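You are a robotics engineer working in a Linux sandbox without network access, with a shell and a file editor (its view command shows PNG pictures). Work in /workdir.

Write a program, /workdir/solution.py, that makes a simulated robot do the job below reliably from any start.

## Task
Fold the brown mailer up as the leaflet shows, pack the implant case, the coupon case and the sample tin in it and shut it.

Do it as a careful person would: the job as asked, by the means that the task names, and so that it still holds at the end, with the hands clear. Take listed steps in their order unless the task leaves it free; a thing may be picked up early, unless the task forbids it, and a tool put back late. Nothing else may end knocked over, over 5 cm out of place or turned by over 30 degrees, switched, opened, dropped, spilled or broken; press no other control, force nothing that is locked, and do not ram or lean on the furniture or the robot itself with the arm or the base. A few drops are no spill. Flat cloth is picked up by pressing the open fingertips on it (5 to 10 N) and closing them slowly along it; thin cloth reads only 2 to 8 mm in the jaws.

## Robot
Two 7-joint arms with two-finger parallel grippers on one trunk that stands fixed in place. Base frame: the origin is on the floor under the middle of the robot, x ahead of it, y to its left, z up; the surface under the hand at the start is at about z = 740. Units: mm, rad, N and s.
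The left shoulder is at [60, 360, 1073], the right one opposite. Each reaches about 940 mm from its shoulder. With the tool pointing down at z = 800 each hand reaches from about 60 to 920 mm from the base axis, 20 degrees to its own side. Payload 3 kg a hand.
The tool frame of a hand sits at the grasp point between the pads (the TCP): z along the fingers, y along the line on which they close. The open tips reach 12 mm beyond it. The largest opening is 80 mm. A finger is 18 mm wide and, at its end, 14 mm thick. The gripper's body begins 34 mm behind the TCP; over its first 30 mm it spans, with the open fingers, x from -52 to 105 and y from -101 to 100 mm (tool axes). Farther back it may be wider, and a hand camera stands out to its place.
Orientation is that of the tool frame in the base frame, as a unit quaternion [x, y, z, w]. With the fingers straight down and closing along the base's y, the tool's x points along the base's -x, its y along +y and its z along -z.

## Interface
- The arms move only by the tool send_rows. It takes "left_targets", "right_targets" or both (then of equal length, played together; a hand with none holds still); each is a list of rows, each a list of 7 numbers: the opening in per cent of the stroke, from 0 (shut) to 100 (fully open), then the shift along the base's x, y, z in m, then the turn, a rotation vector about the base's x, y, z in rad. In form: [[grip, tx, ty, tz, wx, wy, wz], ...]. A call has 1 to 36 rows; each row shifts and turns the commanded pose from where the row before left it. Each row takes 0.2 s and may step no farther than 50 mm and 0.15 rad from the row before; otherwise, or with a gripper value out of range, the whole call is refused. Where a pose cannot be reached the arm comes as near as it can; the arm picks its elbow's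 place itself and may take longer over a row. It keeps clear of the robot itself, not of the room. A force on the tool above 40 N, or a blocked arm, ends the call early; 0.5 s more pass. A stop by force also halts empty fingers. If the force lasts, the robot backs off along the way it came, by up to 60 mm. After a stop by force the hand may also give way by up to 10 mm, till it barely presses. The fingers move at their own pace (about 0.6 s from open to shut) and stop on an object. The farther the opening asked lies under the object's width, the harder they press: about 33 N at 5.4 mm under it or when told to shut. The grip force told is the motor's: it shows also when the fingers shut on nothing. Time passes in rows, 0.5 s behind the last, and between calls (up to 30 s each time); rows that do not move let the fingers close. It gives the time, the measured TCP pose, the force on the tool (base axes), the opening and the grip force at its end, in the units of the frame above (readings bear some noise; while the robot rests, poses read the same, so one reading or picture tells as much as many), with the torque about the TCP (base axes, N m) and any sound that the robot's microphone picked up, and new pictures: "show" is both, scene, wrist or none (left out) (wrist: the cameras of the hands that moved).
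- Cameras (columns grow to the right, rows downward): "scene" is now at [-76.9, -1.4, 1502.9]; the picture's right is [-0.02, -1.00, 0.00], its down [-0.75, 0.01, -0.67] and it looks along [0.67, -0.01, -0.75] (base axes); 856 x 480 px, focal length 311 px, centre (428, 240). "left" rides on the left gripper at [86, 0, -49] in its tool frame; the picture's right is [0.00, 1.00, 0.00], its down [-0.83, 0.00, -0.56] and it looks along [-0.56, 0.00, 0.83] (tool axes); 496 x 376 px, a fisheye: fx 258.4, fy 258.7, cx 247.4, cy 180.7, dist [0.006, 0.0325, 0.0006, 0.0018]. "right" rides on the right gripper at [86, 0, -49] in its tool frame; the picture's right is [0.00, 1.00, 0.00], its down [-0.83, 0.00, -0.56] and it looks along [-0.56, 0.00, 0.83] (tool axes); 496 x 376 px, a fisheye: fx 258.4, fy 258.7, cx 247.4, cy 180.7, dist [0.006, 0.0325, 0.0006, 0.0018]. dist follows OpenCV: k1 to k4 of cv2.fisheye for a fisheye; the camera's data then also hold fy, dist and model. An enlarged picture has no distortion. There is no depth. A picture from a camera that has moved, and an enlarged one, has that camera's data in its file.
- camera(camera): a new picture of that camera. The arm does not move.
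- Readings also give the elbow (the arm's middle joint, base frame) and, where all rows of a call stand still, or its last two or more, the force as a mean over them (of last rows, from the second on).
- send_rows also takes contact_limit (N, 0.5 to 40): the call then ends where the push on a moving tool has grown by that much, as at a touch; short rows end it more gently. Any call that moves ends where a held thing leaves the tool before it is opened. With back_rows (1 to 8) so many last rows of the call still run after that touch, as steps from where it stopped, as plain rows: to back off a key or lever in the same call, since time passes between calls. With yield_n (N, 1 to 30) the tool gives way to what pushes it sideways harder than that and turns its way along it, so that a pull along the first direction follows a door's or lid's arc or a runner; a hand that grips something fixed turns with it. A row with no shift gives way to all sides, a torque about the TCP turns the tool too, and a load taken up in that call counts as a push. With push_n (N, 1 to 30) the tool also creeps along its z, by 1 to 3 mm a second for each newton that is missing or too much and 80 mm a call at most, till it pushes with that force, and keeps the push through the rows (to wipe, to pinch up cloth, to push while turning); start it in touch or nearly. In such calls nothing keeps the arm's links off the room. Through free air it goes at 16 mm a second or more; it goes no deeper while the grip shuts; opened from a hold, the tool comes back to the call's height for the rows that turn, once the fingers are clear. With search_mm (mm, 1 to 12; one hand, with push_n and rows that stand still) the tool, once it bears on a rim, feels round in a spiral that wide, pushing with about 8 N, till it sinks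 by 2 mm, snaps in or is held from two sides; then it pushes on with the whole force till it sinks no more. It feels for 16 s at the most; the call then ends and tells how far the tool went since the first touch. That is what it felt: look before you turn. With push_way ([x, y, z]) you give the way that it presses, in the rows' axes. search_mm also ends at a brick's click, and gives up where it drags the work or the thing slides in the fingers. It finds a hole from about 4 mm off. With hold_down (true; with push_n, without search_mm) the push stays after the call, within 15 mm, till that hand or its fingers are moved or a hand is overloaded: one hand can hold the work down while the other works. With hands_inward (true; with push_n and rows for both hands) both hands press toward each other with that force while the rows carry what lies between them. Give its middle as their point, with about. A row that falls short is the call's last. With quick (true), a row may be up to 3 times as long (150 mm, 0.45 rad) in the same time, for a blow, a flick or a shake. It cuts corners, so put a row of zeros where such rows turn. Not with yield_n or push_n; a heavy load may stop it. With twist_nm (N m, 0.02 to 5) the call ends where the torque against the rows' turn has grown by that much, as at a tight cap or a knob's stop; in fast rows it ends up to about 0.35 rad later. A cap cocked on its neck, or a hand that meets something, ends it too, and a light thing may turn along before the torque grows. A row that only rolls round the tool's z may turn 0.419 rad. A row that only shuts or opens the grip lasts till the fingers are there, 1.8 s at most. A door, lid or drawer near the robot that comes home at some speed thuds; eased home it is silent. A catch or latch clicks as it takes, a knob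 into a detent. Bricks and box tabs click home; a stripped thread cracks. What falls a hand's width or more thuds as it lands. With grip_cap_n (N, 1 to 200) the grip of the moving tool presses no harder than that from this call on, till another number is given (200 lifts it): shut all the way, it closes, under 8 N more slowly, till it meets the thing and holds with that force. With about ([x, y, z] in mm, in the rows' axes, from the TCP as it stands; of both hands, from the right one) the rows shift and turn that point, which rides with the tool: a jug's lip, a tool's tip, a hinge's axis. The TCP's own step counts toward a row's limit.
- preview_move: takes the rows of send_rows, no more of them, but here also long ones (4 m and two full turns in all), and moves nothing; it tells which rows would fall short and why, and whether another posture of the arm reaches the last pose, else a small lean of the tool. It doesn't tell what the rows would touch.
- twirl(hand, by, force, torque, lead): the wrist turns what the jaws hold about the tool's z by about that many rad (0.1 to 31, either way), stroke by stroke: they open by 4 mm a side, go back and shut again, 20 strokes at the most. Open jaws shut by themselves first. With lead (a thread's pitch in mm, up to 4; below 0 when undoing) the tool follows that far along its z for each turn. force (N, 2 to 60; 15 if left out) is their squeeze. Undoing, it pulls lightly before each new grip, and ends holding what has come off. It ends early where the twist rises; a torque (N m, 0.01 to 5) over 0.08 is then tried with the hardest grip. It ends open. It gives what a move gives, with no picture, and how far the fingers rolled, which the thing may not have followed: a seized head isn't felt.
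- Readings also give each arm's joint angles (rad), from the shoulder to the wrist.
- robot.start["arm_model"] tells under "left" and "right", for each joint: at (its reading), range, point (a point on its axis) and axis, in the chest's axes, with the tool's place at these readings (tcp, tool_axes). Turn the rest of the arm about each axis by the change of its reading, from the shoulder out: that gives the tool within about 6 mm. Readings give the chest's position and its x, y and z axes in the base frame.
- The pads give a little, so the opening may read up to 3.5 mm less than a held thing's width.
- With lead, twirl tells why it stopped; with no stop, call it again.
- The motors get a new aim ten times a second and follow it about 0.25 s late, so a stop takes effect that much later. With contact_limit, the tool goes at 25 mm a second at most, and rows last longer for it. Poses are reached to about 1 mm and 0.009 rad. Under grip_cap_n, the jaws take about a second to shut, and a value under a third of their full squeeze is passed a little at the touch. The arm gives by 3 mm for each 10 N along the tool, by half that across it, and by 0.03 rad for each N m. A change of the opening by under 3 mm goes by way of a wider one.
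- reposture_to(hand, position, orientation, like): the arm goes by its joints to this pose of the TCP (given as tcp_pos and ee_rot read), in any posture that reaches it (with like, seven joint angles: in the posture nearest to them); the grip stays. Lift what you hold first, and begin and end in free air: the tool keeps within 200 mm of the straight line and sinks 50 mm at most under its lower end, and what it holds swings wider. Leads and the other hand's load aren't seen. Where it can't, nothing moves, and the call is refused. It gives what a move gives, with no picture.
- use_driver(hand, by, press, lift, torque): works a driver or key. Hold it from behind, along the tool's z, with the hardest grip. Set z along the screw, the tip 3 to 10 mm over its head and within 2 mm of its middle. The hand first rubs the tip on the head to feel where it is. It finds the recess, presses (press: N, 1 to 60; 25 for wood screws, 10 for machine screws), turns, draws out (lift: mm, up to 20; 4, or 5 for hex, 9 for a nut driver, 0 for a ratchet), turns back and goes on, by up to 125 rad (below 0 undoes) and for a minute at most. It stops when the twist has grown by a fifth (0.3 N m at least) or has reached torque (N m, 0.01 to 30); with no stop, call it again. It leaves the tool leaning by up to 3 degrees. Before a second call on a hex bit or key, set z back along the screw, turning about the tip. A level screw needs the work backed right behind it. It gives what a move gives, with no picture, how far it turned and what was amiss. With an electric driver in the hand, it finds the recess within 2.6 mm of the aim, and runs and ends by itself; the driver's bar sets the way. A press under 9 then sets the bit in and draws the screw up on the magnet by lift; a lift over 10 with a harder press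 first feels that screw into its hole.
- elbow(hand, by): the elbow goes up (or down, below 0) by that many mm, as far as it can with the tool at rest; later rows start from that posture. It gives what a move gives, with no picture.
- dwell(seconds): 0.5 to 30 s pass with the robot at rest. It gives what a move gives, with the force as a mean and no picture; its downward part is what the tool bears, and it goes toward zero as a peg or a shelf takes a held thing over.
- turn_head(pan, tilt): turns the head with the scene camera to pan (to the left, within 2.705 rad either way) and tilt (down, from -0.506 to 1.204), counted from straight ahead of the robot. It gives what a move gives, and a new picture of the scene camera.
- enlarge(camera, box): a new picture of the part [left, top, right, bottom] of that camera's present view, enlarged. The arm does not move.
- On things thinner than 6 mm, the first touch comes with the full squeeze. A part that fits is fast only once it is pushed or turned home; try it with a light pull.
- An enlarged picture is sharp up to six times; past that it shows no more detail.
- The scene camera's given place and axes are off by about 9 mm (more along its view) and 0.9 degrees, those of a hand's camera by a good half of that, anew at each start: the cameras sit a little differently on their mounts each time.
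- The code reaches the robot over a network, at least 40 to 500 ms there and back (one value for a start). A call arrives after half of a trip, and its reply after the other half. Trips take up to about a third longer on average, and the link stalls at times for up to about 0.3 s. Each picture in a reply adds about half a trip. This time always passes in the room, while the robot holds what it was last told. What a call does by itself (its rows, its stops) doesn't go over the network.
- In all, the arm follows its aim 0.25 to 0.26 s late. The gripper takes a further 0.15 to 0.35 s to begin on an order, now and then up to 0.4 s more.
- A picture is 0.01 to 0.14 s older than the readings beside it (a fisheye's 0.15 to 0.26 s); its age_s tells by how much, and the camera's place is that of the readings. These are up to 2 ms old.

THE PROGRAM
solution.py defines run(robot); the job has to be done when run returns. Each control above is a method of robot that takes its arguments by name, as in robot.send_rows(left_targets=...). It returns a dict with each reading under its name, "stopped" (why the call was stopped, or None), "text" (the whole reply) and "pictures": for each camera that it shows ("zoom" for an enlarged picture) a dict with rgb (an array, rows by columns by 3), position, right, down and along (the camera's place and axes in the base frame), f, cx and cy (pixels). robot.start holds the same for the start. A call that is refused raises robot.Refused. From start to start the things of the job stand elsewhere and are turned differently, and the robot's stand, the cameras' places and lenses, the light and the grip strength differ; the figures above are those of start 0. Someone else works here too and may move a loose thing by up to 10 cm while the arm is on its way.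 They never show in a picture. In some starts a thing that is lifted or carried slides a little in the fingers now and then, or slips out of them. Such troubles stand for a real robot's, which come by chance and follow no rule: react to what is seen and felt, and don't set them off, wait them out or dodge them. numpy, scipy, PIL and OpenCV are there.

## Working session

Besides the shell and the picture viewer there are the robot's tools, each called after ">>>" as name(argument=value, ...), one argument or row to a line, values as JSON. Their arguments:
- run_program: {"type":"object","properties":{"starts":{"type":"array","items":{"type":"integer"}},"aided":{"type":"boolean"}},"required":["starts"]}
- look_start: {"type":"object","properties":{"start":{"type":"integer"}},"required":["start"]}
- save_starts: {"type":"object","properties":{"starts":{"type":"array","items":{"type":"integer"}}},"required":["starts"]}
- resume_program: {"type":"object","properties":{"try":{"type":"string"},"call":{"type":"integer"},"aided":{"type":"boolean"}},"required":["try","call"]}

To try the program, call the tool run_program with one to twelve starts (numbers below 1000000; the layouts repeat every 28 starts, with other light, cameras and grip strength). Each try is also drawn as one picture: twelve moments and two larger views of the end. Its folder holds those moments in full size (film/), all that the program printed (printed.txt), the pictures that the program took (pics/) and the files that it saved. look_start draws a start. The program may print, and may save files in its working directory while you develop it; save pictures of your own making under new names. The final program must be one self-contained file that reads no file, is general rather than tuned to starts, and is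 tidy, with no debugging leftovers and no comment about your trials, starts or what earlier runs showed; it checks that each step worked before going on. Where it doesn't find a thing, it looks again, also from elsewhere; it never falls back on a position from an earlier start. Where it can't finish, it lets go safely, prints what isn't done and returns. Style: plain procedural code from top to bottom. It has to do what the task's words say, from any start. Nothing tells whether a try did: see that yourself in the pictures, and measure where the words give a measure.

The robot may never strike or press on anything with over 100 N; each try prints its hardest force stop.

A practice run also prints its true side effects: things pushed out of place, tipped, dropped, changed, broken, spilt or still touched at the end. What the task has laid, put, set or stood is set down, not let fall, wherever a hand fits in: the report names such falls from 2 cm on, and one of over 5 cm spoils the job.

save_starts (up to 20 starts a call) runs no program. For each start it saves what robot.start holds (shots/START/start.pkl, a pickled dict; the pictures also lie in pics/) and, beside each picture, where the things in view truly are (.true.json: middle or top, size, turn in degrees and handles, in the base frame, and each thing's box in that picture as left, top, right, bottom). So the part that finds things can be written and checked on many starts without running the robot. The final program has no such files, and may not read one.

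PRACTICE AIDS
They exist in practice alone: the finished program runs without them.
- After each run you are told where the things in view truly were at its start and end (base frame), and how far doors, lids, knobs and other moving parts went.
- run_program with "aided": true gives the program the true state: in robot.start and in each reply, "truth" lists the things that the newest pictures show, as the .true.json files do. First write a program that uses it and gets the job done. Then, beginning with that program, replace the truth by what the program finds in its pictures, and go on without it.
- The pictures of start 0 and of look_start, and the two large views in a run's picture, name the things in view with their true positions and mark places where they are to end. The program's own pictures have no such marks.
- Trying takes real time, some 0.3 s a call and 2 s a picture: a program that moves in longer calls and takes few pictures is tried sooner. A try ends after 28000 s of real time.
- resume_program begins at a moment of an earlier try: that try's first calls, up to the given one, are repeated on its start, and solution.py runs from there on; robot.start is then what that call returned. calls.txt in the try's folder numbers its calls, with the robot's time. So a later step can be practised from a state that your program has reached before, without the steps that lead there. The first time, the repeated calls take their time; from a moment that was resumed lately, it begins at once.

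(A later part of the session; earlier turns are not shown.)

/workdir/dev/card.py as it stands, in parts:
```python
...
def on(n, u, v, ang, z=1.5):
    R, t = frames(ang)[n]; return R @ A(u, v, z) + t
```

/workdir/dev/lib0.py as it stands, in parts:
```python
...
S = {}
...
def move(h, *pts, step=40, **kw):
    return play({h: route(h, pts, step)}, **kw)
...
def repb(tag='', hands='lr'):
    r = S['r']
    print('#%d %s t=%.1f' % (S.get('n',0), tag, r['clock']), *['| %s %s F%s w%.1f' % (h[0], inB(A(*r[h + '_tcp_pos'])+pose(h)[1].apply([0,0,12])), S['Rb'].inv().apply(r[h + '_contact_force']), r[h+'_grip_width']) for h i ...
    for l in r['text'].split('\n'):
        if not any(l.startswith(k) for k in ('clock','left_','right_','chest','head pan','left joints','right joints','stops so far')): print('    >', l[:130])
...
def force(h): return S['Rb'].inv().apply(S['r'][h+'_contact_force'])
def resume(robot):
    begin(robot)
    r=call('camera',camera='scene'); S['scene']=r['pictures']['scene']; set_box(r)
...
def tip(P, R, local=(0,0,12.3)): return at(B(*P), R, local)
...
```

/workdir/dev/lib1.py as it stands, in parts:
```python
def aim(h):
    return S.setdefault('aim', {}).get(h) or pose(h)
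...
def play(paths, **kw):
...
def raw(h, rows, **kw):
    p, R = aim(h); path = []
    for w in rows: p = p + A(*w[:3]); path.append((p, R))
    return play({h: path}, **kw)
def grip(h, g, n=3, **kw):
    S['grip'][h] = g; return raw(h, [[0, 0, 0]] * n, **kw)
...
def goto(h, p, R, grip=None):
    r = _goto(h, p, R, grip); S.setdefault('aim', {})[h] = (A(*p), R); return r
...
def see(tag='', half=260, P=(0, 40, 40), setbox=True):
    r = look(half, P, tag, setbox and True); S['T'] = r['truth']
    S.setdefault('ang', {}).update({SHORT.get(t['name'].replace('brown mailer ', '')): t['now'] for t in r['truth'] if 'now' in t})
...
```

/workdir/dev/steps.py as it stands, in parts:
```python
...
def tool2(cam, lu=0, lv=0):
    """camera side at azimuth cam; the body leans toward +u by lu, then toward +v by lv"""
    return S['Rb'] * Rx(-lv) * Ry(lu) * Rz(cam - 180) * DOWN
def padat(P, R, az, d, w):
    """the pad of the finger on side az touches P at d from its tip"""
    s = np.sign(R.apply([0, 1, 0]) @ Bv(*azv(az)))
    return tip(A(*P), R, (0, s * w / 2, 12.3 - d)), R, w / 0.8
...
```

```bash
cd /workdir; cat dev/steps.py dev/geo.py; cat dev/e32.py; cat mk.sh last.sh mont.py
```

```text
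def flap_up(h, az, hinge, L, side, final=112, lean=15):
    """friction-lift the flap whose hinge lies `hinge` from the middle toward azimuth az"""
    o = A(np.cos(np.radians(az)), np.sin(np.radians(az))); s = A(-o[1], o[0]) * side
    def W(r, z, l=0):
        R = tool(az, l, az); return tip((*(o * (hinge + r) + s), z), R), R
    goto(h, *W(L + 16, 100), 0); move(h, W(L + 16, 8), step=25); touch(h, 2)
    edge_lift(h, o, L, inB(pose(h)[0])[:2] @ o - hinge - L - 9); repb('lift')
    move(h, W(L + 20, 36), W(L + 20, 8), step=15); see('stage1', 200, (*(o * hinge), 20))
    k = L / 62
    move(h, W(L + 16, 4), W(L + 7, 4), W(L + 1, 16 * k), W(L - 7 * k, 27 * k), W(40 * k, 38 * k, lean / 2), W(11, 42 * k, lean),
         W(10.5 + 44 * k * np.cos(np.radians(final)), 44 * k * np.sin(np.radians(final)), lean), step=6); repb('in')
    move(h, W(L, 48, lean), W(L, 130, 0), step=20); see('stage2', 200, (*(o * hinge), 20))
def pinch_wall(h, v, sgn, ang, L, cam, u=0, z=34):
    """pinch an upright-ish wall whose hinge is at v and that leans toward sgn*v"""
    R = tool(cam); d = sgn * max(0, L * np.cos(np.radians(ang)) - 22)
    goto(h, tip((u, v + d, 130), R), R, 100)
    move(h, (tip((u, v + d, z), R), R, 100, 25), (tip((u, v, z), R), R, 60, 4), (tip((u, v, z), R), R, 0)); grip(h, 0); repb('pinch')
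def carry_over(h, top=156):
    p, R = aim(h); off = inB(p) - A(0, 220, 1.5)
    def P(b, l, extra=0):
        q = on('Lid', 0, 220, {'B': b, 'Lid': l}); d = q - A(0, 51.5, 1.5)
        return (B(*(q + off + extra * d / np.linalg.norm(d))), R)
    def go(*pts):
        play({h: [P(*w) for w in pts]}); repb(str(pts[-1])); look(260, (0, 80, 80))
    go(*[(b, 0, 1.5) for b in range(4, 41, 4)])
    go(*[(b, 0, 1.5) for b in range(44, 77, 4)])
    go(*[(b, 0, 1) for b in range(72, 23, -6)])
    go((30, -10), (36, -20), (42, -28), (50, -36), (60, -45))
    go(*[(b, -45 - (b - 60) * 0.3) for b in range(66, 121, 6)])
    go(*[(b, -45 - (b - 60) * 0.3) for b in range(126, top + 1, 6)])
    go(*[(b, -40) for b in (150, 140, 130, 120, 110, 100, 90)])
    grip(h, 60, 4); raw(h, [[0, 0, 15]] * 4); see('free')
def both(paths, **kw): return play(paths, **kw)
def cage(c1, yaw1=-90):
    c0, Rb0 = S['c'].copy(), S['Rb']; yaw0 = Rb0.as_euler('xyz', degrees=True)[2]; d = 1 if yaw0 > yaw1 else -1
    def W(h, c, z):
        s = -SIDE[h]; R = tool(0 if s > 0 else 180); return tip((s * (146.4 + c), -s * d * (66.5 + c), z), R), R
    for h in SIDE: goto(h, *W(h, 8, 100), 0)
    play({h: route(h, [W(h, 8, 6)], 25) for h in SIDE})
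    for h in SIDE: touch(h, 2)
    repb('down'); z = {h: aim(h)[0][2] - ZT - 12.3 + 0.9 for h in SIDE}; print(z)
    play({h: route(h, [W(h, 1, z[h])], 3) for h in SIDE}); repb('caged')
    n = int(max(abs(yaw1 - yaw0) / 3, np.linalg.norm(c1 - c0) / 8)) + 1; P = {h: [] for h in SIDE}
    for k in range(1, n + 1):
        S['c'] = c0 + (c1 - c0) * k / n; S['Rb'] = Rz(yaw0 + (yaw1 - yaw0) * k / n)
        for h in SIDE: P[h].append(W(h, 2, z[h]))
    play(P); repb('moved')
    play({h: route(h, [W(h, 5, z[h]), W(h, 5, 100)], 25) for h in SIDE})
def azv(az): return A(np.cos(np.radians(az)), np.sin(np.radians(az)), 0)
UP = A(0, 0, 1)
def lean_on(h, o, N):
    way = Bv(*-o).tolist()
    for i in range(6):
        raw(h, [[0, 0, 0]] * 5, push_n=N, push_way=way)
        if force(h) @ o > 0.7 * N: break
    repb('load'); return way
def pry(h, az, hinge, L, side, N=5, top=80):
    o = azv(az); s = A(-o[1], o[0], 0) * side; R = tool(az + 180)
    goto(h, tip(o * (hinge + L + 16) + s + UP * 100, R), R, 0); move(h, (tip(o * (hinge + L + 14) + s + UP * 6, R), R), step=25); settle(h, 0.8)
    repb('low'); way = lean_on(h, o, N)
    p, R = aim(h); E0 = inB(p + R.apply([9, 0, 10.3]))
    def W(z, lam, over=0):
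        R = tool(az + 180, lam, az)
        return tip(E0 + o * (np.sqrt(L * L - z * z) - L - over) + UP * z, R, (9, 0, 10.3)), R
    play({h: [W(z, l) for z, l in ((3, 3), (7, 7), (12, 11), (18, 12), (25, 12), (32, 12), (40, 12))]}, push_n=N, push_way=way); repb('lift')
    E0 = E0 + o * (o @ (inB(aim(h)[0]) - inB(W(40, 12)[0])))
    play({h: [W(z, 12, min(3, (z - 40) / 7)) for z in range(50, top + 1, 10)] + [W(top - 5, 12, -5), W(top - 10, 8, -20), W(top, 3, -40)]}); repb('pried')
    see('', 260, (0, 120, 40))
def pad(az, cam, lean, w):
    R = tool(cam, lean, az); s = np.sign(R.apply([0, 1, 0]) @ Bv(*azv(az)))
    return R, s
def tipz(h): p, R = pose(h); return (p + R.apply([0, 0, 12.3]))[2] - ZT
def cage(c1, yaw1=-90):
    c0, Rb0 = S['c'].copy(), S['Rb']; yaw0 = Rb0.as_euler('xyz', degrees=True)[2]; d = 1 if yaw0 > yaw1 else -1
    def W(h, c, z):
        s = -SIDE[h]; R = tool(0 if s > 0 else 180); return tip((s * (146.4 + c), -s * d * (66.5 + c), z), R), R
    for h in SIDE: goto(h, *W(h, 8, 100), 0)
    play({h: route(h, [W(h, 8, 8)], 25) for h in SIDE})
    z = {h: 2.0 for h in SIDE}
    def level(c):
        for i in range(3):
            play({h: route(h, [W(h, c, z[h])], 2) for h in SIDE})
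            e = {h: 1.4 - tipz(h) for h in SIDE}
            if max(map(abs, e.values())) < 0.35: break
            for h in SIDE: z[h] += 0.8 * e[h]
        repb('level')
    level(8); level(2)
    n = int(max(abs(yaw1 - yaw0) / 1.5, np.linalg.norm(c1 - c0) / 4)) + 1; P = {h: [] for h in SIDE}
    for k in range(1, n + 1):
        S['c'] = c0 + (c1 - c0) * k / n; S['Rb'] = Rz(yaw0 + (yaw1 - yaw0) * k / n)
        for h in SIDE: P[h].append(W(h, 2, z[h]))
        if k % 12 == 0 or k == n:
            play(P); repb('moved'); P = {h: [] for h in SIDE}
            for h in SIDE: z[h] += 0.7 * (1.4 - tipz(h))
    play({h: route(h, [W(h, 3, z[h] + 6), W(h, 5, 100)], 25) for h in SIDE})
def settle(h, z):
    for i in range(5):
        e = z - tipz(h)
        if abs(e) < 0.3: break
        n = int(abs(e) / 1.5) + 1; raw(h, [[0, 0, 0.9 * e / n]] * n)
def padpose(P, az, cam, lam, d, w=80):
    R, s = pad(az, cam, lam, w); return tip(A(*P), R, (0, s * w / 2, 12.3 - d)), R
def seesaw(edge, u=-25):
    ve = inB(A(edge, S['c'][1], ZT))[1]; print('edge v', ve)
    def Wa(lean, tilt, z=0):
        R, s = pad(-90, 0, lean, 80); t = np.radians(tilt); r = ve + 111
        return tip((u, ve - r * np.cos(t), 3 + z - r * np.sin(t)), R, (0, s * 54, 12.3)), R
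    goto('left', *padpose((u, 288, 120), 90, 180, 12, 0), 100); goto('right', *Wa(16, 0, 100), 100)
    play({'left': route('left', [padpose((u, 290, 12), 90, 180, 12, 0)], 20), 'right': route('right', [Wa(16, 0, 5)], 20)})
    play({'right': [Wa(16, t) for t in (-4, 0, 3, 6, 9, 12, 14)]}); repb('pressed'); see('', 260, (0, 80, 40), False)
    move('left', padpose((u, 281, 12), 90, 180, 12, 0), padpose((u, 273, 12), 90, 180, 12, 0), step=2.5); repb('in'); see('', 260, (0, 80, 40), False)
    play({'right': [Wa(l, t) for l, t in ((12, 13), (8, 10), (5, 7), (2, 3), (0, 0), (-1.5, -3))]}); repb('rocked'); see('', 260, (0, 80, 40), False)
    touch('right', 20, hold_down=True); repb('held'); see('', 260, (0, 80, 40), True)
    p, R = aim('left'); s = pad(90, 180, 12, 80)[1]; E = inB(p + R.apply([0, s * 40, 12.3 - 20])); print('edge', E)
    H = A(0, 51.5, 1.5); r = np.hypot(*(E - H)[1:]); t0 = np.degrees(np.arctan2(*(E - H)[:0:-1]))
    def P(t):
        q = r - min(4, (t - t0) * 0.25); return H + A(u, q * np.cos(np.radians(t)), q * np.sin(np.radians(t)))
    play({'left': [padpose(P(t), 90, 180, 12, 20) for t in np.arange(t0 + 2, 30, 2.5)]}); repb('30'); see('', 260, (0, 120, 60), False)
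    play({'left': [padpose(P(t), 90, 180, 12 * (65 - t) / 35, 20) for t in np.arange(30, 66, 5)]}); repb('65'); see('', 260, (0, 80, 100), False)
    move('left', padpose(P(45) + (0, 8, 0), 90, 180, 0, 20), padpose(P(30) + (0, 12, 10), 90, 180, 0, 0), padpose(P(30) + (0, 12, 80), 90, 180, 0, 0), step=15); see('free', 260, (0, 80, 100))
def tool2(cam, lu=0, lv=0):
    """camera side at azimuth cam; the body leans toward +u by lu, then toward +v by lv"""
    return S['Rb'] * Rx(-lv) * Ry(lu) * Rz(cam - 180) * DOWN
def padat(P, R, az, d, w):
    """the pad of the finger on side az touches P at d from its tip"""
    s = np.sign(R.apply([0, 1, 0]) @ Bv(*azv(az)))
    return tip(A(*P), R, (0, s * w / 2, 12.3 - d)), R, w / 0.8
def side_holder(h, u=155, N=25, lean=18, g=75):
    s = -SIDE[h]; R = tool2(0 if s > 0 else 180, s * lean)
    goto(h, tip((s * u, 0, 120), R), R, g); move(h, (tip((s * u, 0, 11), R), R), step=25); hold(h, N); repb('holder')
def front_wall(h='left', u=60, top=155):
    R = tool2(180, -8, -22)
    def E(t, r=69): t = np.radians(t); return A(u, -51.5 - r * np.cos(t), 1.5 + r * np.sin(t))
    goto(h, *padat(E(0) + (0, -14, 110), R, -90, 22, 80)[:2], 100)
    move(h, padat(E(0) + (0, -14, 30), R, -90, 22, 80), step=25); move(h, padat(E(0) + (0, -12, 0), R, -90, 22, 80), padat(E(0) + (0, -2, 0), R, -90, 22, 80), step=8); repb('at edge')
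    play({h: [padat(E(t, 71 - min(3, t / 12)), R, -90, 22, 80) for t in range(3, 43, 3)]}); repb('42'); see('', 220, (0, -20, 30), False)
    play({h: [padat(E(t), R, -90, 20, 80) for t in range(48, 111, 6)]}); repb('108'); see('', 220, (0, -20, 30), False)
    def T(t, r=50):
        n = A(0, -np.sin(np.radians(t)), -np.cos(np.radians(t)))
        return padat(E(t, r) + 1.5 * n, R, -90, 0, 80)
    play({h: [T(t) for t in range(114, top + 1, 6)] + [T(top)]}); repb('top'); see('', 220, (0, -20, 30), False)
    play({h: [T(t) for t in range(top - 10, 70, -10)]}); raw(h, [[0, 0, 25]] * 4); see('free', 220, (0, -20, 30), False)
def tuck_pose(b, l, d, u, r=38, lu=-5):
    """hand that pinches the tuck r from its crease; d is the tuck's direction"""
    R = tool2(180, lu, 90 - d); t = np.radians(d)
    return B(*(on('Lid', u, 220, {'B': b, 'Lid': l}) + r * A(0, np.cos(t), np.sin(t)))), R
def raise_back(h='left', u=30, b0=19):
    def E(t, r=230.5): t = np.radians(t); return A(u, 51.5 + r * np.cos(t), 1.5 + r * np.sin(t))
    def P(t, r, d=24): return padat(E(t, r), tool2(180, -5, 12 * min(1, (90 - t) / 40)), 90, d, 80)
    p, R, g = P(b0, 244)
    goto(h, p + (0, 0, 70), R, 100); move(h, (p, R), step=20)
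    play({h: [P(b0, 238), P(b0, 233)] + [P(t, 231 - min(3, (t - b0) / 5)) for t in np.arange(b0 + 3, 91, 4)] + [P(90, 228)]}); repb('90'); see('', 260, (0, 50, 120), False)
    R = tool2(180, -5, 0)
    play({h: [padat(E(90), R, 90, 36, w) for w in (80, 60, 40, 20, 3)] + [tuck_pose(90, 0, 90, u) + (0,)] * 3}); repb('pinched'); see('', 260, (0, 50, 120), False)
def chain_to(h, u, a, b, n):
    play({h: [tuck_pose(*(A(*a) + (A(*b) - A(*a)) * k / n), u) for k in range(1, n + 1)]}); repb(str(b)); see('', 260, (0, 80, 100), False)
def grasp_on(panel, u, v, az, ang, flip=False, back=0):
    """hand lying in the panel's plane, its wrist toward azimuth az of the flat blank"""
    Q, t = frames(ang)[panel]; z = -azv(az); y = UP * (-1 if flip else 1)
    R = S['Rb'] * Rot.from_matrix(Q @ np.c_[np.cross(y, z), y, z])
    return B(*(Q @ (A(u, v, 1.5) - back * z) + t)), R
def dwell(s): return call('dwell', seconds=s)
def raise_back(h='left', u=30, b0=19):
    def E(t, r=230.5): t = np.radians(t); return A(u, 51.5 + r * np.cos(t), 1.5 + r * np.sin(t))
    def P(t, r, d=24): return padat(E(t, r), tool2(180, -5, 12 * min(1, (90 - t) / 40)), 90, d, 80)
    p, R, g = P(b0, 244)
    goto(h, p + (0, 0, 70), R, 100); move(h, (p, R), step=20)
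    play({h: [P(b0, 238), P(b0, 233)] + [P(t, 231 - min(3, (t - b0) / 5)) for t in np.arange(b0 + 3, 91, 4)] + [P(90, 228)]}); dwell(3); repb('90'); see('', 260, (0, 50, 120), False)
    play({h: [P(t, 229) for t in range(84, 38, -7)]}); raw(h, [[0, 0, 20]] * 4); see('free', 260, (0, 50, 120), False)
def lid_back(h='left', b0=48):
    def G(b, l, back=0): return grasp_on('Lid', -85, 205, 140, {'B': b, 'Lid': l}, True, back)
    goto(h, *G(b0, 0, 110), 100); move(h, G(b0, 0), step=20); see('astride', 260, (0, 80, 80), False); grip(h, 0, 5); repb('pinched')
    W = [(b0, 0), (b0 + 7, -25), (75, -50), (110, -80), (135, -100), (146, -108), (87, -61)]
    for a, b in zip(W, W[1:]):
        n = int(np.abs(A(*a) - b).max() / 3.5) + 2
        play({h: [G(*(A(*a) + (A(*b) - A(*a)) * k / n)) for k in range(1, n + 1)]}); repb(str(b)); see('', 260, (0, 80, 80), False)
        if b[0] == 146: dwell(4)
    grip(h, 60, 4); move(h, G(87, -61, 110), step=20); see('free', 260, (0, 80, 80), False)
EAR = [(130, 88, 48), (130, 58, 48), (123, 30, 47), (108, 16, 44), (90, 18, 41), (80, 27, 40), (75, 38, 40), (73, 46, 40)]
def ear(h, t, first=False):
    s = -SIDE[h]; R = tool2(-90); W = lambda p, dz=0: (tip((s * p[0], t * p[1], p[2] + dz), R), R)
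    if first: goto(h, *W(EAR[0], 110), 0)
    move(h, W(EAR[0], 70), W(EAR[0]), step=20)
    for p in EAR[1:]: move(h, W(p), step=6); repb(str(p), h[0]); see('', 200, (0, 0, 40), False)
    move(h, W((82, 20, 44)), W((106, 12, 48)), W((126, 20, 52)), step=10); move(h, W((126, 20, 118)), step=20); see('free', 200, (0, 0, 40), False)
def ear_pose(s, t, u, v, va, z):
    """outer finger at (u, v), inner finger at va, for the corner (s, t)"""
    psi = np.arcsin((v - va) / 94); c = A(s * (u - 47 * np.cos(psi)), t * (v + va) / 2, z)
    R = tool2(-90 + s * t * np.degrees(psi)); return tip(c, R), R
EAR = [(128, 93, 35, 46), (128, 84, 50, 46), (128, 60, 50, 46), (124, 38, 50, 46), (110, 22, 50, 44), (92, 20, 46, 42), (78, 28, 44, 42), (69, 38, 44, 42)]
def ear(h, t, first=False):
    s = -SIDE[h]; W = lambda p, dz=0: ear_pose(s, t, *p[:3], p[3] + dz)
    if first: goto(h, *W(EAR[0], 110), 100)
    move(h, W(EAR[0], 70), W(EAR[0]), step=20)
    for p in EAR[1:]:
        r = move(h, W(p), step=6); repb(str(p), h[0]); see('', 200, (0, 0, 40), False)
        if r['stopped']: raise SystemExit
    dwell(2)
    move(h, W((80, 24, 38, 44)), W((104, 16, 34, 46)), W((124, 20, 30, 50)), step=10); move(h, W((124, 20, 30, 116)), step=20); see('free', 200, (0, 0, 40), False)
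def turned(pose_, P, axis, deg):
    Q = Rot.from_rotvec(np.radians(deg) * Bv(*axis)); c = B(*P)
    return c + Q.apply(pose_[0] - c), Q * pose_[1]
def wall_grip(s, f=90, u=55, r=52):
    R = tool2(0 if s > 0 else 180, s * 28); return turned((B(s * u, -51.5, 1.5 + r), R), (0, -51.5, 1.5), (1, 0, 0), 90 - f)
def pinch_front(h, f):
    s = -SIDE[h]; p, R = wall_grip(s, f); back = R.apply([0, 0, -1])
    goto(h, p + 90 * back + (0, 0, 40), R, 100); move(h, (p + 60 * back, R), (p, R), step=20); grip(h, 0, 5); repb('pinch')
    play({h: [wall_grip(s, a) for a in np.linspace(f, 90, 8)]}); see('upright', 220, (0, 0, 40), False)
def side_lift(h):
    s = -SIDE[h]; g = other(h); p0 = aim(g); az = 0 if s > 0 else 180
    roll = lambda a: turned(p0, (-s * 93.5, 0, 0), (0, -s, 0), a)
    play({g: [roll(a) for a in (2, 4, 6, 8, 10)]}); repb('rolled'); see('', 300, (0, 0, 40), False)
    def E(o, r=145): t = np.radians(o); return A(s * (93.5 + r * np.cos(t)), 0, 1.5 + r * np.sin(t))
    def P(o, r, d=22): return padat(E(o, r), tool2(-90, s * 15 * min(1, (90 - o) / 40)), az, d, 80)
    p, R, _ = P(16, 165); goto(h, p + (0, 0, 90), R, 100); move(h, (p, R), step=20); move(h, P(18, 152), P(20, 146), step=4); repb('ramp')
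    play({h: [P(o, 145) for o in np.linspace(22, 40, 8)], g: [roll(a) for a in np.linspace(9, 0, 8)]}); repb('40'); see('', 300, (0, 0, 40), False)
    touch(g, 10, hold_down=True); repb('held'); see('', 300, (0, 0, 40), True)
    play({h: [P(o, 143) for o in np.linspace(44, 94, 12)]}); repb('94'); see('', 300, (0, 0, 40), False)
    play({h: [P(o, 143) for o in np.linspace(88, 40, 7)]}); raw(h, [[0, 0, 20]] * 3); see('free', 300, (0, 0, 40), False)
def side_roll(h, o0):
    s = -SIDE[h]; R = tool2(-90)
    def K(u, z, w): return tip((s * (u + w / 2), 0, z), R), R, w / 0.8
    def E(o, d=18): t = np.radians(o); return K(93.5 + 145 * np.cos(t) + 16, 1.5 + 145 * np.sin(t) - d, 46)
    def F(phi, r): t = np.radians(phi); return K(90 - r * np.sin(t) + 5 * np.cos(t) + 14, 70 + r * np.cos(t) + 4 * np.sin(t), 46)
    def G(psi, r): t = np.radians(psi); u = 86.7 - r * np.cos(t) - 1.5 * np.sin(t); return K(u, 70.5 - r * np.sin(t) + 1.5 * np.cos(t), 95.5 - u)
    p = E(o0 - 12)[0]; move(h, (p + (0, 0, 75), R, 57), (p, R), step=20)
    def go(tag, path):
        r = play({h: path}); repb(tag); see('', 220, (s * 60, 0, 40), False)
        if r['stopped']: raise SystemExit
    go('up', [E(o) for o in np.arange(o0 - 8, 91, 4)])
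    go('45', [F(a, 55) for a in range(5, 46, 7)]); go('90', [F(a, 52) for a in range(50, 91, 8)])
    go('down 40', [G(a, 36) for a in range(0, 41, 8)]); go('down 70', [G(a, 40) for a in range(46, 71, 6)])
    go('down 88', [G(a, 42) for a in range(74, 89, 4)])
    go('squeeze', [G(90, 42)[:2] + (0,)] * 5)
    go('open', [G(90, 42)[:2] + (45,)] * 4); raw(h, [[0, 0, 20]] * 5); see('free', 220, (0, 0, 40), False)
exec(open('/workdir/dev/lib0.py').read()); exec(open('/workdir/dev/arm.py').read()); exec(open('/workdir/dev/card.py').read())
S['c']=A(0,0,0); S['Rb']=Rz(0)
def _samples(poly):
    poly=np.array(poly,float); pts=[]
    for a,b in zip(poly,np.roll(poly,-1,0)):
        n=int(np.linalg.norm(b-a)/2.5)+1; pts+=[a+(b-a)*k/n for k in range(n)]
    lo,hi=poly.min(0),poly.max(0)
    pts+=[(u,v) for u in np.arange(lo[0],hi[0],5) for v in np.arange(lo[1],hi[1],5) if cv2.pointPolygonTest(poly.astype(np.float32),(float(u),float(v)),False)>0]
    return np.c_[np.array(pts),np.full(len(pts),1.5)]
SAMP={n:_samples(p[3]) for n,p in PANELS.items()}
def sd_box(P,lo,hi):
    c=(A(*lo)+A(*hi))/2; d=np.abs(P-c)-(A(*hi)-A(*lo))/2
    return np.linalg.norm(np.maximum(d,0),axis=1)+np.minimum(d.max(1),0)
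def sd_seg(P,a,b,r):
    a,b=A(*a),A(*b); s=np.clip((P-a)@(b-a)/max((b-a)@(b-a),1e-9),0,1); return np.linalg.norm(P-a-s[:,None]*(b-a),axis=1)-r
def sd_cyl(P,z0,z1,r):
    d=np.c_[np.hypot(P[:,0],P[:,1])-r,np.abs(P[:,2]-(z0+z1)/2)-abs(z1-z0)/2]
    return np.linalg.norm(np.maximum(d,0),axis=1)+np.minimum(d.max(1),0)
def hand_sd(P,w):
    Q=P.copy(); Q[:,1]=np.abs(Q[:,1])-w/2
    return {'tip':sd_box(Q,(-9,0,-8),(9,14,12.3)),
            'finger':np.minimum(sd_box(Q,(-9.5,2,-22),(9.5,20,-8)),sd_box(Q,(-10.5,0,-36),(10.5,26,-22))),
            'body':np.minimum(sd_box(P,(-23,-101,-70),(23,101,-34)),sd_box(P,(-31,-101,-103),(31,101,-70))),
            'bb':sd_box(P,(-52,-22,-88),(-20,22,-42)),
            'cam':np.minimum(sd_seg(P,(88,0,-54),(88,0,-54),22),sd_seg(P,(88,0,-60),(35,0,-105),7)),
            'wrist':sd_cyl(P,-260,-108,52)}
def hand_pts(w):
    g=np.mgrid[-60:116:4,-104:105:4,-262:16:4].reshape(3,-1).T.astype(float)
    d=np.min(list(hand_sd(g,w).values()),0); return g[(d<=0)&(d>-4.1)]
_HP={}
def clear(p,R,w,ang,thr=6,skip=()):
    """p,R: tcp pose in box frame"""
    out=[]; F=frames(ang); M=R.as_matrix()
    for n,P in SAMP.items():
        L=((P@F[n][0].T+F[n][1])-p)@M
        for part,d in hand_sd(L,w).items():
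            if d.min()-1.5<thr and (part,n) not in skip: out.append('%s-%s %.0f'%(part,n,d.min()-1.5))
    k=round(w/4)*4
    if k not in _HP: _HP[k]=hand_pts(k)
    H=_HP[k]; z=(H@M.T+p)[:,2]; zb=z[H[:,2]<-30].min()
    if zb<thr+4: out.append('table %.0f'%zb)
    return ', '.join(out)
def apart(p1,R1,w1,p2,R2,w2):
    k=round(w1/4)*4
    if k not in _HP: _HP[k]=hand_pts(k)
    L=(R1.apply(_HP[k])+p1-p2)@R2.as_matrix(); D=hand_sd(L,w2); n=min(D,key=lambda n:D[n].min())
    return '%s %.0f'%(n,D[n].min())
def run(robot):
    resume(robot); S['grip']={'left':30,'right':0}; h='left'; s=-1; R=tool2(-90)
    def K(u, z, w): return tip((s * (u + w / 2), 0, z), R), R, w / 0.8
    def go(tag, path, **kw):
        r = play({h: path}, **kw); repb(tag,'l'); see('', 160, (s * 40, 0, 40), False)
    go('12',[K(83,32,12)]*4); go('10',[K(85,32,10)]*4)
    for z in (29,27,25,23,21,19):
        go('z%d'%z,[K(85,z,10)]*2)
        if force(h)[2]>14: break
    go('open',[aim(h)+(45,)]*4); raw(h, [[0, 0, 20]] * 5); see('free', 160, (0, 0, 40), False)
#!/bin/sh
cat dev/lib0.py dev/arm.py dev/card.py dev/lib1.py dev/steps.py dev/$1.py > solution.py
d=$(ls -d runs/* | sort -t/ -k2 -n | tail -1); echo $d; cut -c1-${1:-260} $d/printed.txt
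import sys,glob
from PIL import Image, ImageDraw
# usage: mont.py run cols scale n1 n2 ...   (numbers of pics, or 'all', or 'film')
run=sorted(glob.glob(f'runs/{int(sys.argv[1]):03d}_*'))[0]
cols=int(sys.argv[2]); sc=float(sys.argv[3]); fs=[]
for a in sys.argv[4:]:
    if a=='all': fs+=[f for f in sorted(glob.glob(run+'/pics/*.png')) if '/000_' not in f]
    elif a=='film': fs+=sorted(glob.glob(run+'/film/*.png'))
    elif '-' in a:
        lo,hi=map(int,a.split('-')); fs+=[f for f in sorted(glob.glob(run+'/pics/*.png'),key=lambda f:int(f.split('/')[-1].split('_')[0])) if lo<=int(f.split('/')[-1].split('_')[0])<=hi]
    elif a.isdigit(): fs+=sorted(glob.glob(run+f'/pics/{int(a):03d}_*.png'))
    else: fs+=sorted(glob.glob(run+'/'+a))
ims=[Image.open(f).convert('RGB') for f in fs]
w=int(max(i.width for i in ims)*sc); h=int(max(i.height for i in ims)*sc)
W=Image.new('RGB',(w*cols,h*((len(ims)+cols-1)//cols)))
for k,(f,m) in enumerate(zip(fs,ims)):
    s=min(w/m.width,h/m.height); m=m.resize((int(m.width*s),int(m.height*s)),Image.LANCZOS)
    ImageDraw.Draw(m).text((3,3),f.split('/')[-1],fill=(255,255,0))
    W.paste(m,(w*(k%cols),h*(k//cols)))
W.save('pics/m.png'); print(W.size,len(ims))
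```

```bash
cd /workdir; ls runs | tail -8; ls pics | head -50; for r in 049 050 051; do echo == $r; cut -c1-230 runs/${r}_*/printed.txt | tail -30; done
```

```text
044_start13
045_start13
046_start13
047_start13
048_start13
049_start13
050_start13
051_start13
m.png
== 049
     #5 ang: eRB=-1 eRF=-1 tR=1 B=61 F=62 Lid=-65 box [ 1. -0.  2.] yaw -90 tilt 0
#9 pinch t=202.3 | l [-351.6    8.6  168.2] F[-0.9  0.3 -0.3] w79.8 | r [ 48.7 -70.5  37.5] F[-0.3 -0.1  0.6] w2.5
    upright #11 ang: F=89 eRF=-1 B=63 tR=1 eRB=-1 eLF=79 eLB=79 Lid=-64 box [ 2. -0.  2.] yaw -90 tilt 0
#12 rolled t=206.4 | l [-351.9    8.5  167.8] F[-0.1 -0.7 -0.4] w79.8 | r [ 57.5 -52.1  50.9] F[-0.3 -0.2  2.9] w2.5
     #13 ang: F=90 eRF=-1 oR=3 tR=3 B=63 eRB=-1 eLF=79 eLB=79 Lid=-64 box [ 5. -1. 15.] yaw -90 tilt 6
#16 ramp t=212.6 | l [-188.6    0.1   41.2] F[-6.2  1.6  1.3] w79.8 | r [ 59.7 -51.8  49.1] F[ 4.2 -0.1  0.7] w2.5
#17 40 t=214.8 | l [-160.4   -0.3   85. ] F[-1.7  0.8 -0.4] w79.8 | r [ 50.2 -50.5  45.3] F[ 1.1 -0.8  2.4] w2.5
     #18 ang: iL=14 F=90 eRF=-1 tL=27 oL=17 eLF=79 eLB=79 B=64 tR=1 eRB=-1 box [3. 1. 3.] yaw -90 tilt 1
#19 held t=216.6 | l [-159.6   -0.5   85.1] F[-2.2 -0.5  0.4] w79.8 | r [ 50.3 -51.   42.4] F[5.2 0.2 9.6] w2.5
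     #20 ang: iL=13 F=90 eRF=-1 tL=28 oL=17 eLF=79 eLB=79 B=64 tR=1 eRB=-1 box [2. 1. 2.] yaw -90 tilt 0
#21 94 t=219.8 | l [-43.9   0.8 122.1] F[-0.6 -0.2 -0.7] w79.8 | r [ 48.8 -52.   42.4] F[1.3 1.6 5. ] w2.5
     #22 ang: iL=8 F=90 eRF=-1 tL=30 oL=78 eLF=88 eLB=84 B=64 tR=1 eRB=-1 box [0. 0. 1.] yaw -90 tilt 0
    free #25 ang: F=89 eRF=-1 iL=1 tL=16 B=65 eRB=-1 tR=1 eLB=79 oL=30 eLF=82 box [-1. -1.  2.] yaw -90 tilt 0
#27 up t=230.3 | l [-131.    -1.1  129. ] F[0.2 0.4 0.1] w46.0 | r [ 48.3 -52.2  42.3] F[ 5.4  1.  12.1] w2.5
     #28 ang: iL=5 F=90 eRF=-1 tL=25 oL=76 eLB=83 eLF=88 B=66 eRB=-1 tR=1 wL=-5 box [0. 0. 2.] yaw -90 tilt 0
#29 45 t=232.3 | l [-94.6   0.8 115.5] F[-0.5 -0.8  0.7] w46.1 | r [ 48.2 -52.3  42.2] F[1.5 1.5 8.9] w2.5
     #30 ang: iL=8 tL=32 F=89 eRF=-1 oL=90 eLB=90 eLF=90 B=66 eRB=-1 tR=1 wL=-5 box [-1.  0.  2.] yaw -90 tilt 0
#31 90 t=234.2 | l [-74.1   1.7  76. ] F[-0.7  0.1  1.3] w46.1 | r [ 48.3 -52.4  42.2] F[-0.4  1.8  9.9] w2.5
     #32 ang: tL=76 iL=11 oL=90 F=90 eRF=-1 eLF=90 eLB=90 B=66 eRB=-1 wL=-5 tR=1 box [-1. -1.  2.] yaw -90 tilt 0
#33 down 40 t=236.2 | l [-76.2   1.2  49.3] F[ 0.4 -1.4  2. ] w37.6 | r [ 48.5 -52.5  42.1] F[-0.3  0.9 10.2] w2.5
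     #34 ang: tL=83 iL=47 oL=90 eLF=90 eLB=90 F=90 eRF=-1 B=66 wL=-5 eRB=-1 tR=1 box [-0. -1.  1.] yaw -90 tilt 0
#35 TROUBLE t=238.2 | l [-83.4   0.1  34.9] F[-3.2  1.7 -1.6] w23.8 | r [ 48.2 -52.4  42.1] F[-2.8  2.5 10.9] w2.5
    > stopped in row 5 (left hand): the held thing left the tool; the commanded pose is now the measured one
#35 down 70 t=238.2 | l [-83.4   0.1  34.9] F[-3.2  1.7 -1.6] w23.8 | r [ 48.2 -52.4  42.1] F[-2.8  2.5 10.9] w2.5
    > stopped in row 5 (left hand): the held thing left the tool; the commanded pose is now the measured one
     #36 ang: iL=79 oL=90 tL=80 eLF=90 eLB=90 F=90 eRF=-1 B=66 wL=-5 eRB=-1 tR=1 box [-0. -1.  2.] yaw -90 tilt 0
== 050
#2 TROUBLE t=241.1 | l [-87.    0.6  33.2] F[ 0.   0.1 -0.4] w18.2 | r [ 47.8 -51.9  42.2] F[2.  1.  5.2] w2.9
    > stopped in row 3 (left hand): the held thing left the tool; the commanded pose is now the measured one
#2 18 t=241.1 | l [-87.    0.6  33.2] F[ 0.   0.1 -0.4] w18.2 | r [ 47.8 -51.9  42.2] F[2.  1.  5.2] w2.9
    > stopped in row 3 (left hand): the held thing left the tool; the commanded pose is now the measured one
     #3 ang: iL=94 oL=89 tL=73 eLF=89 eLB=89 F=90 eRF=-1 B=65 wL=-5 eRB=-1 tR=1 box [-1.  0.  2.] yaw -90 tilt 0
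#4 12 t=242.9 | l [-89.5  -0.1  28.8] F[-1.2  1.6  1.8] w12.7 | r [ 47.6 -52.4  41.9] F[-2.5  0.3  9.2] w2.9
     #5 ang: iL=106 oL=90 eLF=90 tL=70 eLB=89 F=90 eRF=-1 B=65 eRB=-1 wL=-5 tR=1 box [-1.  0.  2.] yaw -90 tilt 0
#6 shut t=245.2 | l [-90.1  -0.2  28.8] F[-1.8  0.8  0.3] w8.8 | r [ 48.2 -52.4  42. ] F[ 2.1 -1.   8. ] w2.9
     #7 ang: iL=112 oL=90 eLF=90 tL=68 eLB=90 F=90 eRF=-1 B=65 eRB=-1 wL=-5 tR=1 box [-0. -1.  2.] yaw -90 tilt 0
#8 open t=247.1 | l [-89.7  -0.4  29. ] F[ 1.7  0.3 -0.5] w36.0 | r [ 47.6 -52.4  42.1] F[-3.6  0.3  7.5] w2.9
     #9 ang: oL=89 iL=95 eLF=89 tL=66 eLB=89 F=90 eRF=-1 B=65 eRB=-1 wL=-5 tR=1 box [-1.  0.  1.] yaw -90 tilt 0
    free #11 ang: F=89 eRF=-1 iL=62 tL=47 eLB=79 eLF=86 oL=50 B=65 eRB=-1 tR=1 wL=-5 box [-1.  0.  2.] yaw -90 tilt 0
    free #14 ang: F=89 eRF=-1 B=66 eRB=-1 tR=1 eLF=86 iL=62 eLB=79 oL=49 box [-1.  0.  1.] yaw -90 tilt 0
Traceback (most recent call last):
  File "solution.py", line 540, in run
    b0,l0=S['ang']['B'],S['ang']['Lid']
                        ~~~~~~~~^^^^^^^
KeyError: 'Lid'
== 051
#2 12 t=240.9 | l [-88.2   0.2  34.3] F[2.4 0.1 2. ] w14.3
     #3 ang: iL=100 oL=90 tL=72 eLF=90 eLB=90 F=90 eRF=-1 B=65 eRB=-1 tR=1 Lid=-61 box [-1. -1.  1.] yaw -90 tilt 0
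#4 10 t=242.7 | l [-89.7  -0.1  34. ] F[-3.  -0.2 10.5] w11.5
     #5 ang: iL=107 oL=90 tL=69 eLF=90 eLB=90 F=90 eRF=-1 B=65 eRB=-1 tR=1 Lid=-61 box [-1. -1.  1.] yaw -90 tilt 0
#6 z29 t=244.0 | l [-89.5   0.1  32. ] F[-1.7  1.1  8.8] w11.4
     #7 ang: iL=108 oL=90 tL=69 eLF=90 eLB=90 F=90 eRF=-1 B=65 eRB=-1 tR=1 Lid=-61 box [-1. -1.  1.] yaw -90 tilt 0
#8 z27 t=245.2 | l [-89.5   0.   28.3] F[-2.3  2.6  4.5] w10.7
     #9 ang: iL=109 oL=90 eLF=90 tL=69 eLB=90 F=90 eRF=-1 B=65 eRB=-1 tR=1 Lid=-61 box [-0. -1.  1.] yaw -90 tilt 0
#10 z25 t=246.4 | l [-89.6  -0.2  27.9] F[-1.7  3.7  5.3] w10.6
     #11 ang: iL=109 oL=90 eLF=90 tL=69 eLB=90 F=90 eRF=-1 B=65 eRB=-1 tR=1 Lid=-61 box [-0. -1.  1.] yaw -90 tilt 0
#12 z23 t=247.5 | l [-89.6  -0.2  27.8] F[-3.8 -2.  16.4] w10.6
     #13 ang: iL=109 oL=90 eLF=90 tL=69 eLB=90 F=90 eRF=-1 B=65 eRB=-1 tR=1 Lid=-61 box [-0. -1.  1.] yaw -90 tilt 0
#14 open t=249.9 | l [-89.5  -0.   28. ] F[ 2.6 -0.2  1.3] w36.6
     #15 ang: oL=89 iL=90 eLF=89 tL=70 eLB=89 F=90 eRF=-1 B=65 eRB=-1 tR=1 Lid=-61 box [-1.  0.  1.] yaw -90 tilt 0
    free #17 ang: F=89 eRF=-1 iL=64 tL=47 eLF=86 eLB=79 oL=50 B=65 eRB=-1 tR=1 box [-1.  0.  2.] yaw -90 tilt 0
```

```bash
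cd /workdir; python3 mont.py 51 3 0.6 all; ls runs/051_start13 runs/051_start13/film; ls runs/00[2-5]*/pics | head -60
```

```text
(1539, 1152) 10
runs/051_start13:
calls.txt
film
film.png
pics
printed.txt
solution.py

runs/051_start13/film:
00_239s.png
01_239s.png
02_239s.png
03_239s.png
04_239s.png
05_239s.png
06_252s.png
07_252s.png
08_252s.png
09_252s.png
10_252s.png
11_252s.png
runs/002_start0/pics:
000_left.json
000_left.png
000_right.json
000_right.png
000_scene.json
000_scene.png
002_scene.json
002_scene.png
003_zoom.json
003_zoom.png
004_zoom.json
004_zoom.png
005_zoom.json
005_zoom.png
006_zoom.json
006_zoom.png
007_zoom.json
007_zoom.png
008_zoom.json
008_zoom.png

runs/003_start1/pics:
000_left.json
000_left.png
000_right.json
000_right.png
000_scene.json
000_scene.png
002_zoom.json
002_zoom.png
003_zoom.json
003_zoom.png
004_zoom.json
004_zoom.png
005_zoom.json
005_zoom.png
008_left.json
008_left.png
009_zoom.json
009_zoom.png
010_zoom.json
010_zoom.png
013_zoom.json
013_zoom.png
014_zoom.json
014_zoom.png
018_zoom.json
018_zoom.png
019_zoom.json
019_zoom.png

runs/004_start1/pics:
000_left.json
000_left.png
000_right.json
000_right.png
000_scene.json
000_scene.png
053_zoom.json
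```

View /workdir/pics/m.png

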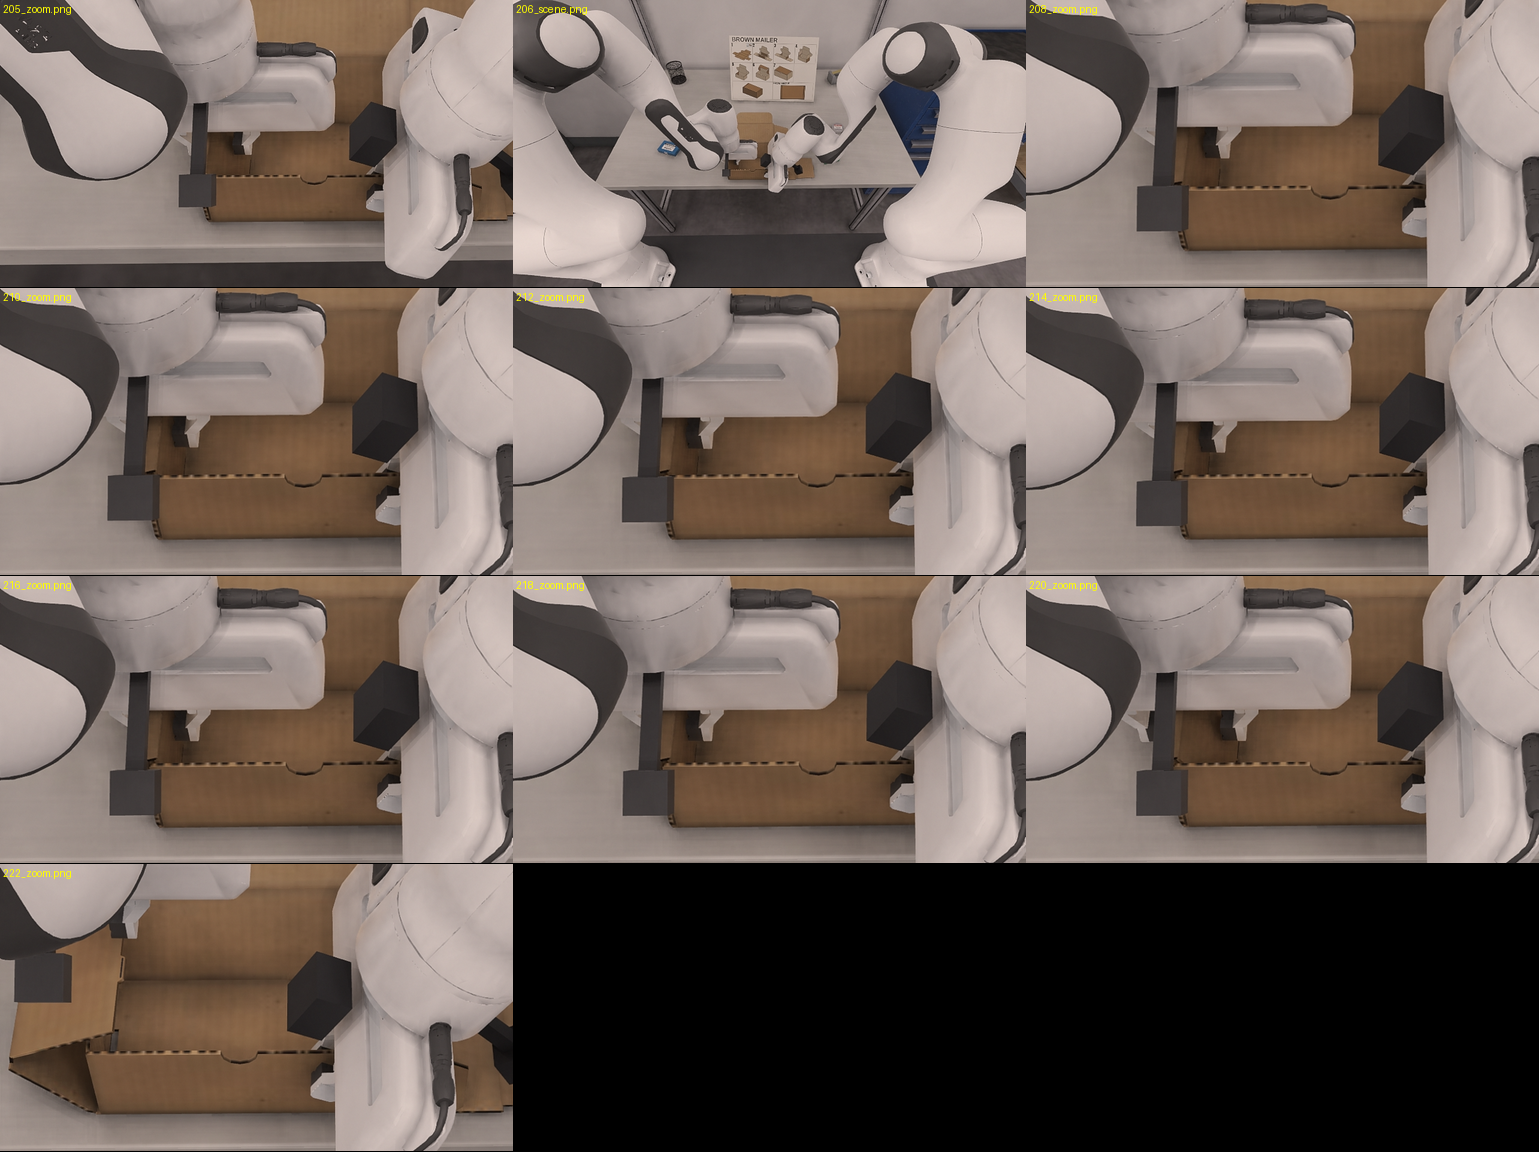

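```bash
cd /workdir
cat > dev/e33.py <<'E'
def run(robot):
    resume(robot); S['grip']={'left':30,'right':0}; h='left'; s=-1; R=tool2(-90)
    def K(u, z, w): return tip((s * (u + w / 2), 0, z), R), R, w / 0.8
    def go(tag, paths, **kw):
        r = play(paths, **kw); repb(tag); see('', 260, (0, 60, 40), False)
    go('12',{h:[K(83,35,12)]*4}); go('8',{h:[K(86,35,8)]*4})
    g='right'; p,Q=aim(g); back=Q.apply([0,0,-1]); grip(g,60,4); move(g,(p+70*back,Q),(p+70*back+(0,0,60),Q),step=20); see('released',260,(0,60,40),False)
    Rg=tool2(0,5)
    def P(b,extra=0): return padat(on('T',40,282,{'B':b,'Lid':-62})+(0,extra,0),Rg,90,24,80)
    p=P(65,18)[0]; goto(g,p+(0,0,90),Rg,100); move(g,(p,Rg),step=20)
    go('75',{g:[P(65,10),P(65,4)]+[P(b,-1) for b in range(66,76,2)]})
    go('85',{g:[P(b,-2) for b in range(77,86,2)]})
    go('92',{g:[P(b,-2) for b in range(87,93,2)]})
    for z in (31,29,27,25,23,21):
        go('z%d'%z,{h:[K(86,z,8)]*2})
        if force(h)[2]>10: break
    go('open',{h:[aim(h)+(45,)]*4}); raw(h, [[0, 0, 20]] * 6)
    play({g:[P(92,e) for e in (10,20,30,40)]}); raw(g, [[0, 0, 20]] * 4); see('free', 200, (0, 0, 40), False)
E
./mk.sh e33
```

```text
(no output)
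```

>>> resume_program(
  try="049",
  call=167,
  aided=true,
)

```text
refused: try: one of 040_start13, 041_start13, 042_start13, 043_start13, 044_start13, 045_start13, 046_start13, 047_start13, 048_start13, 049_start13, 050_start13, 051_start13
```

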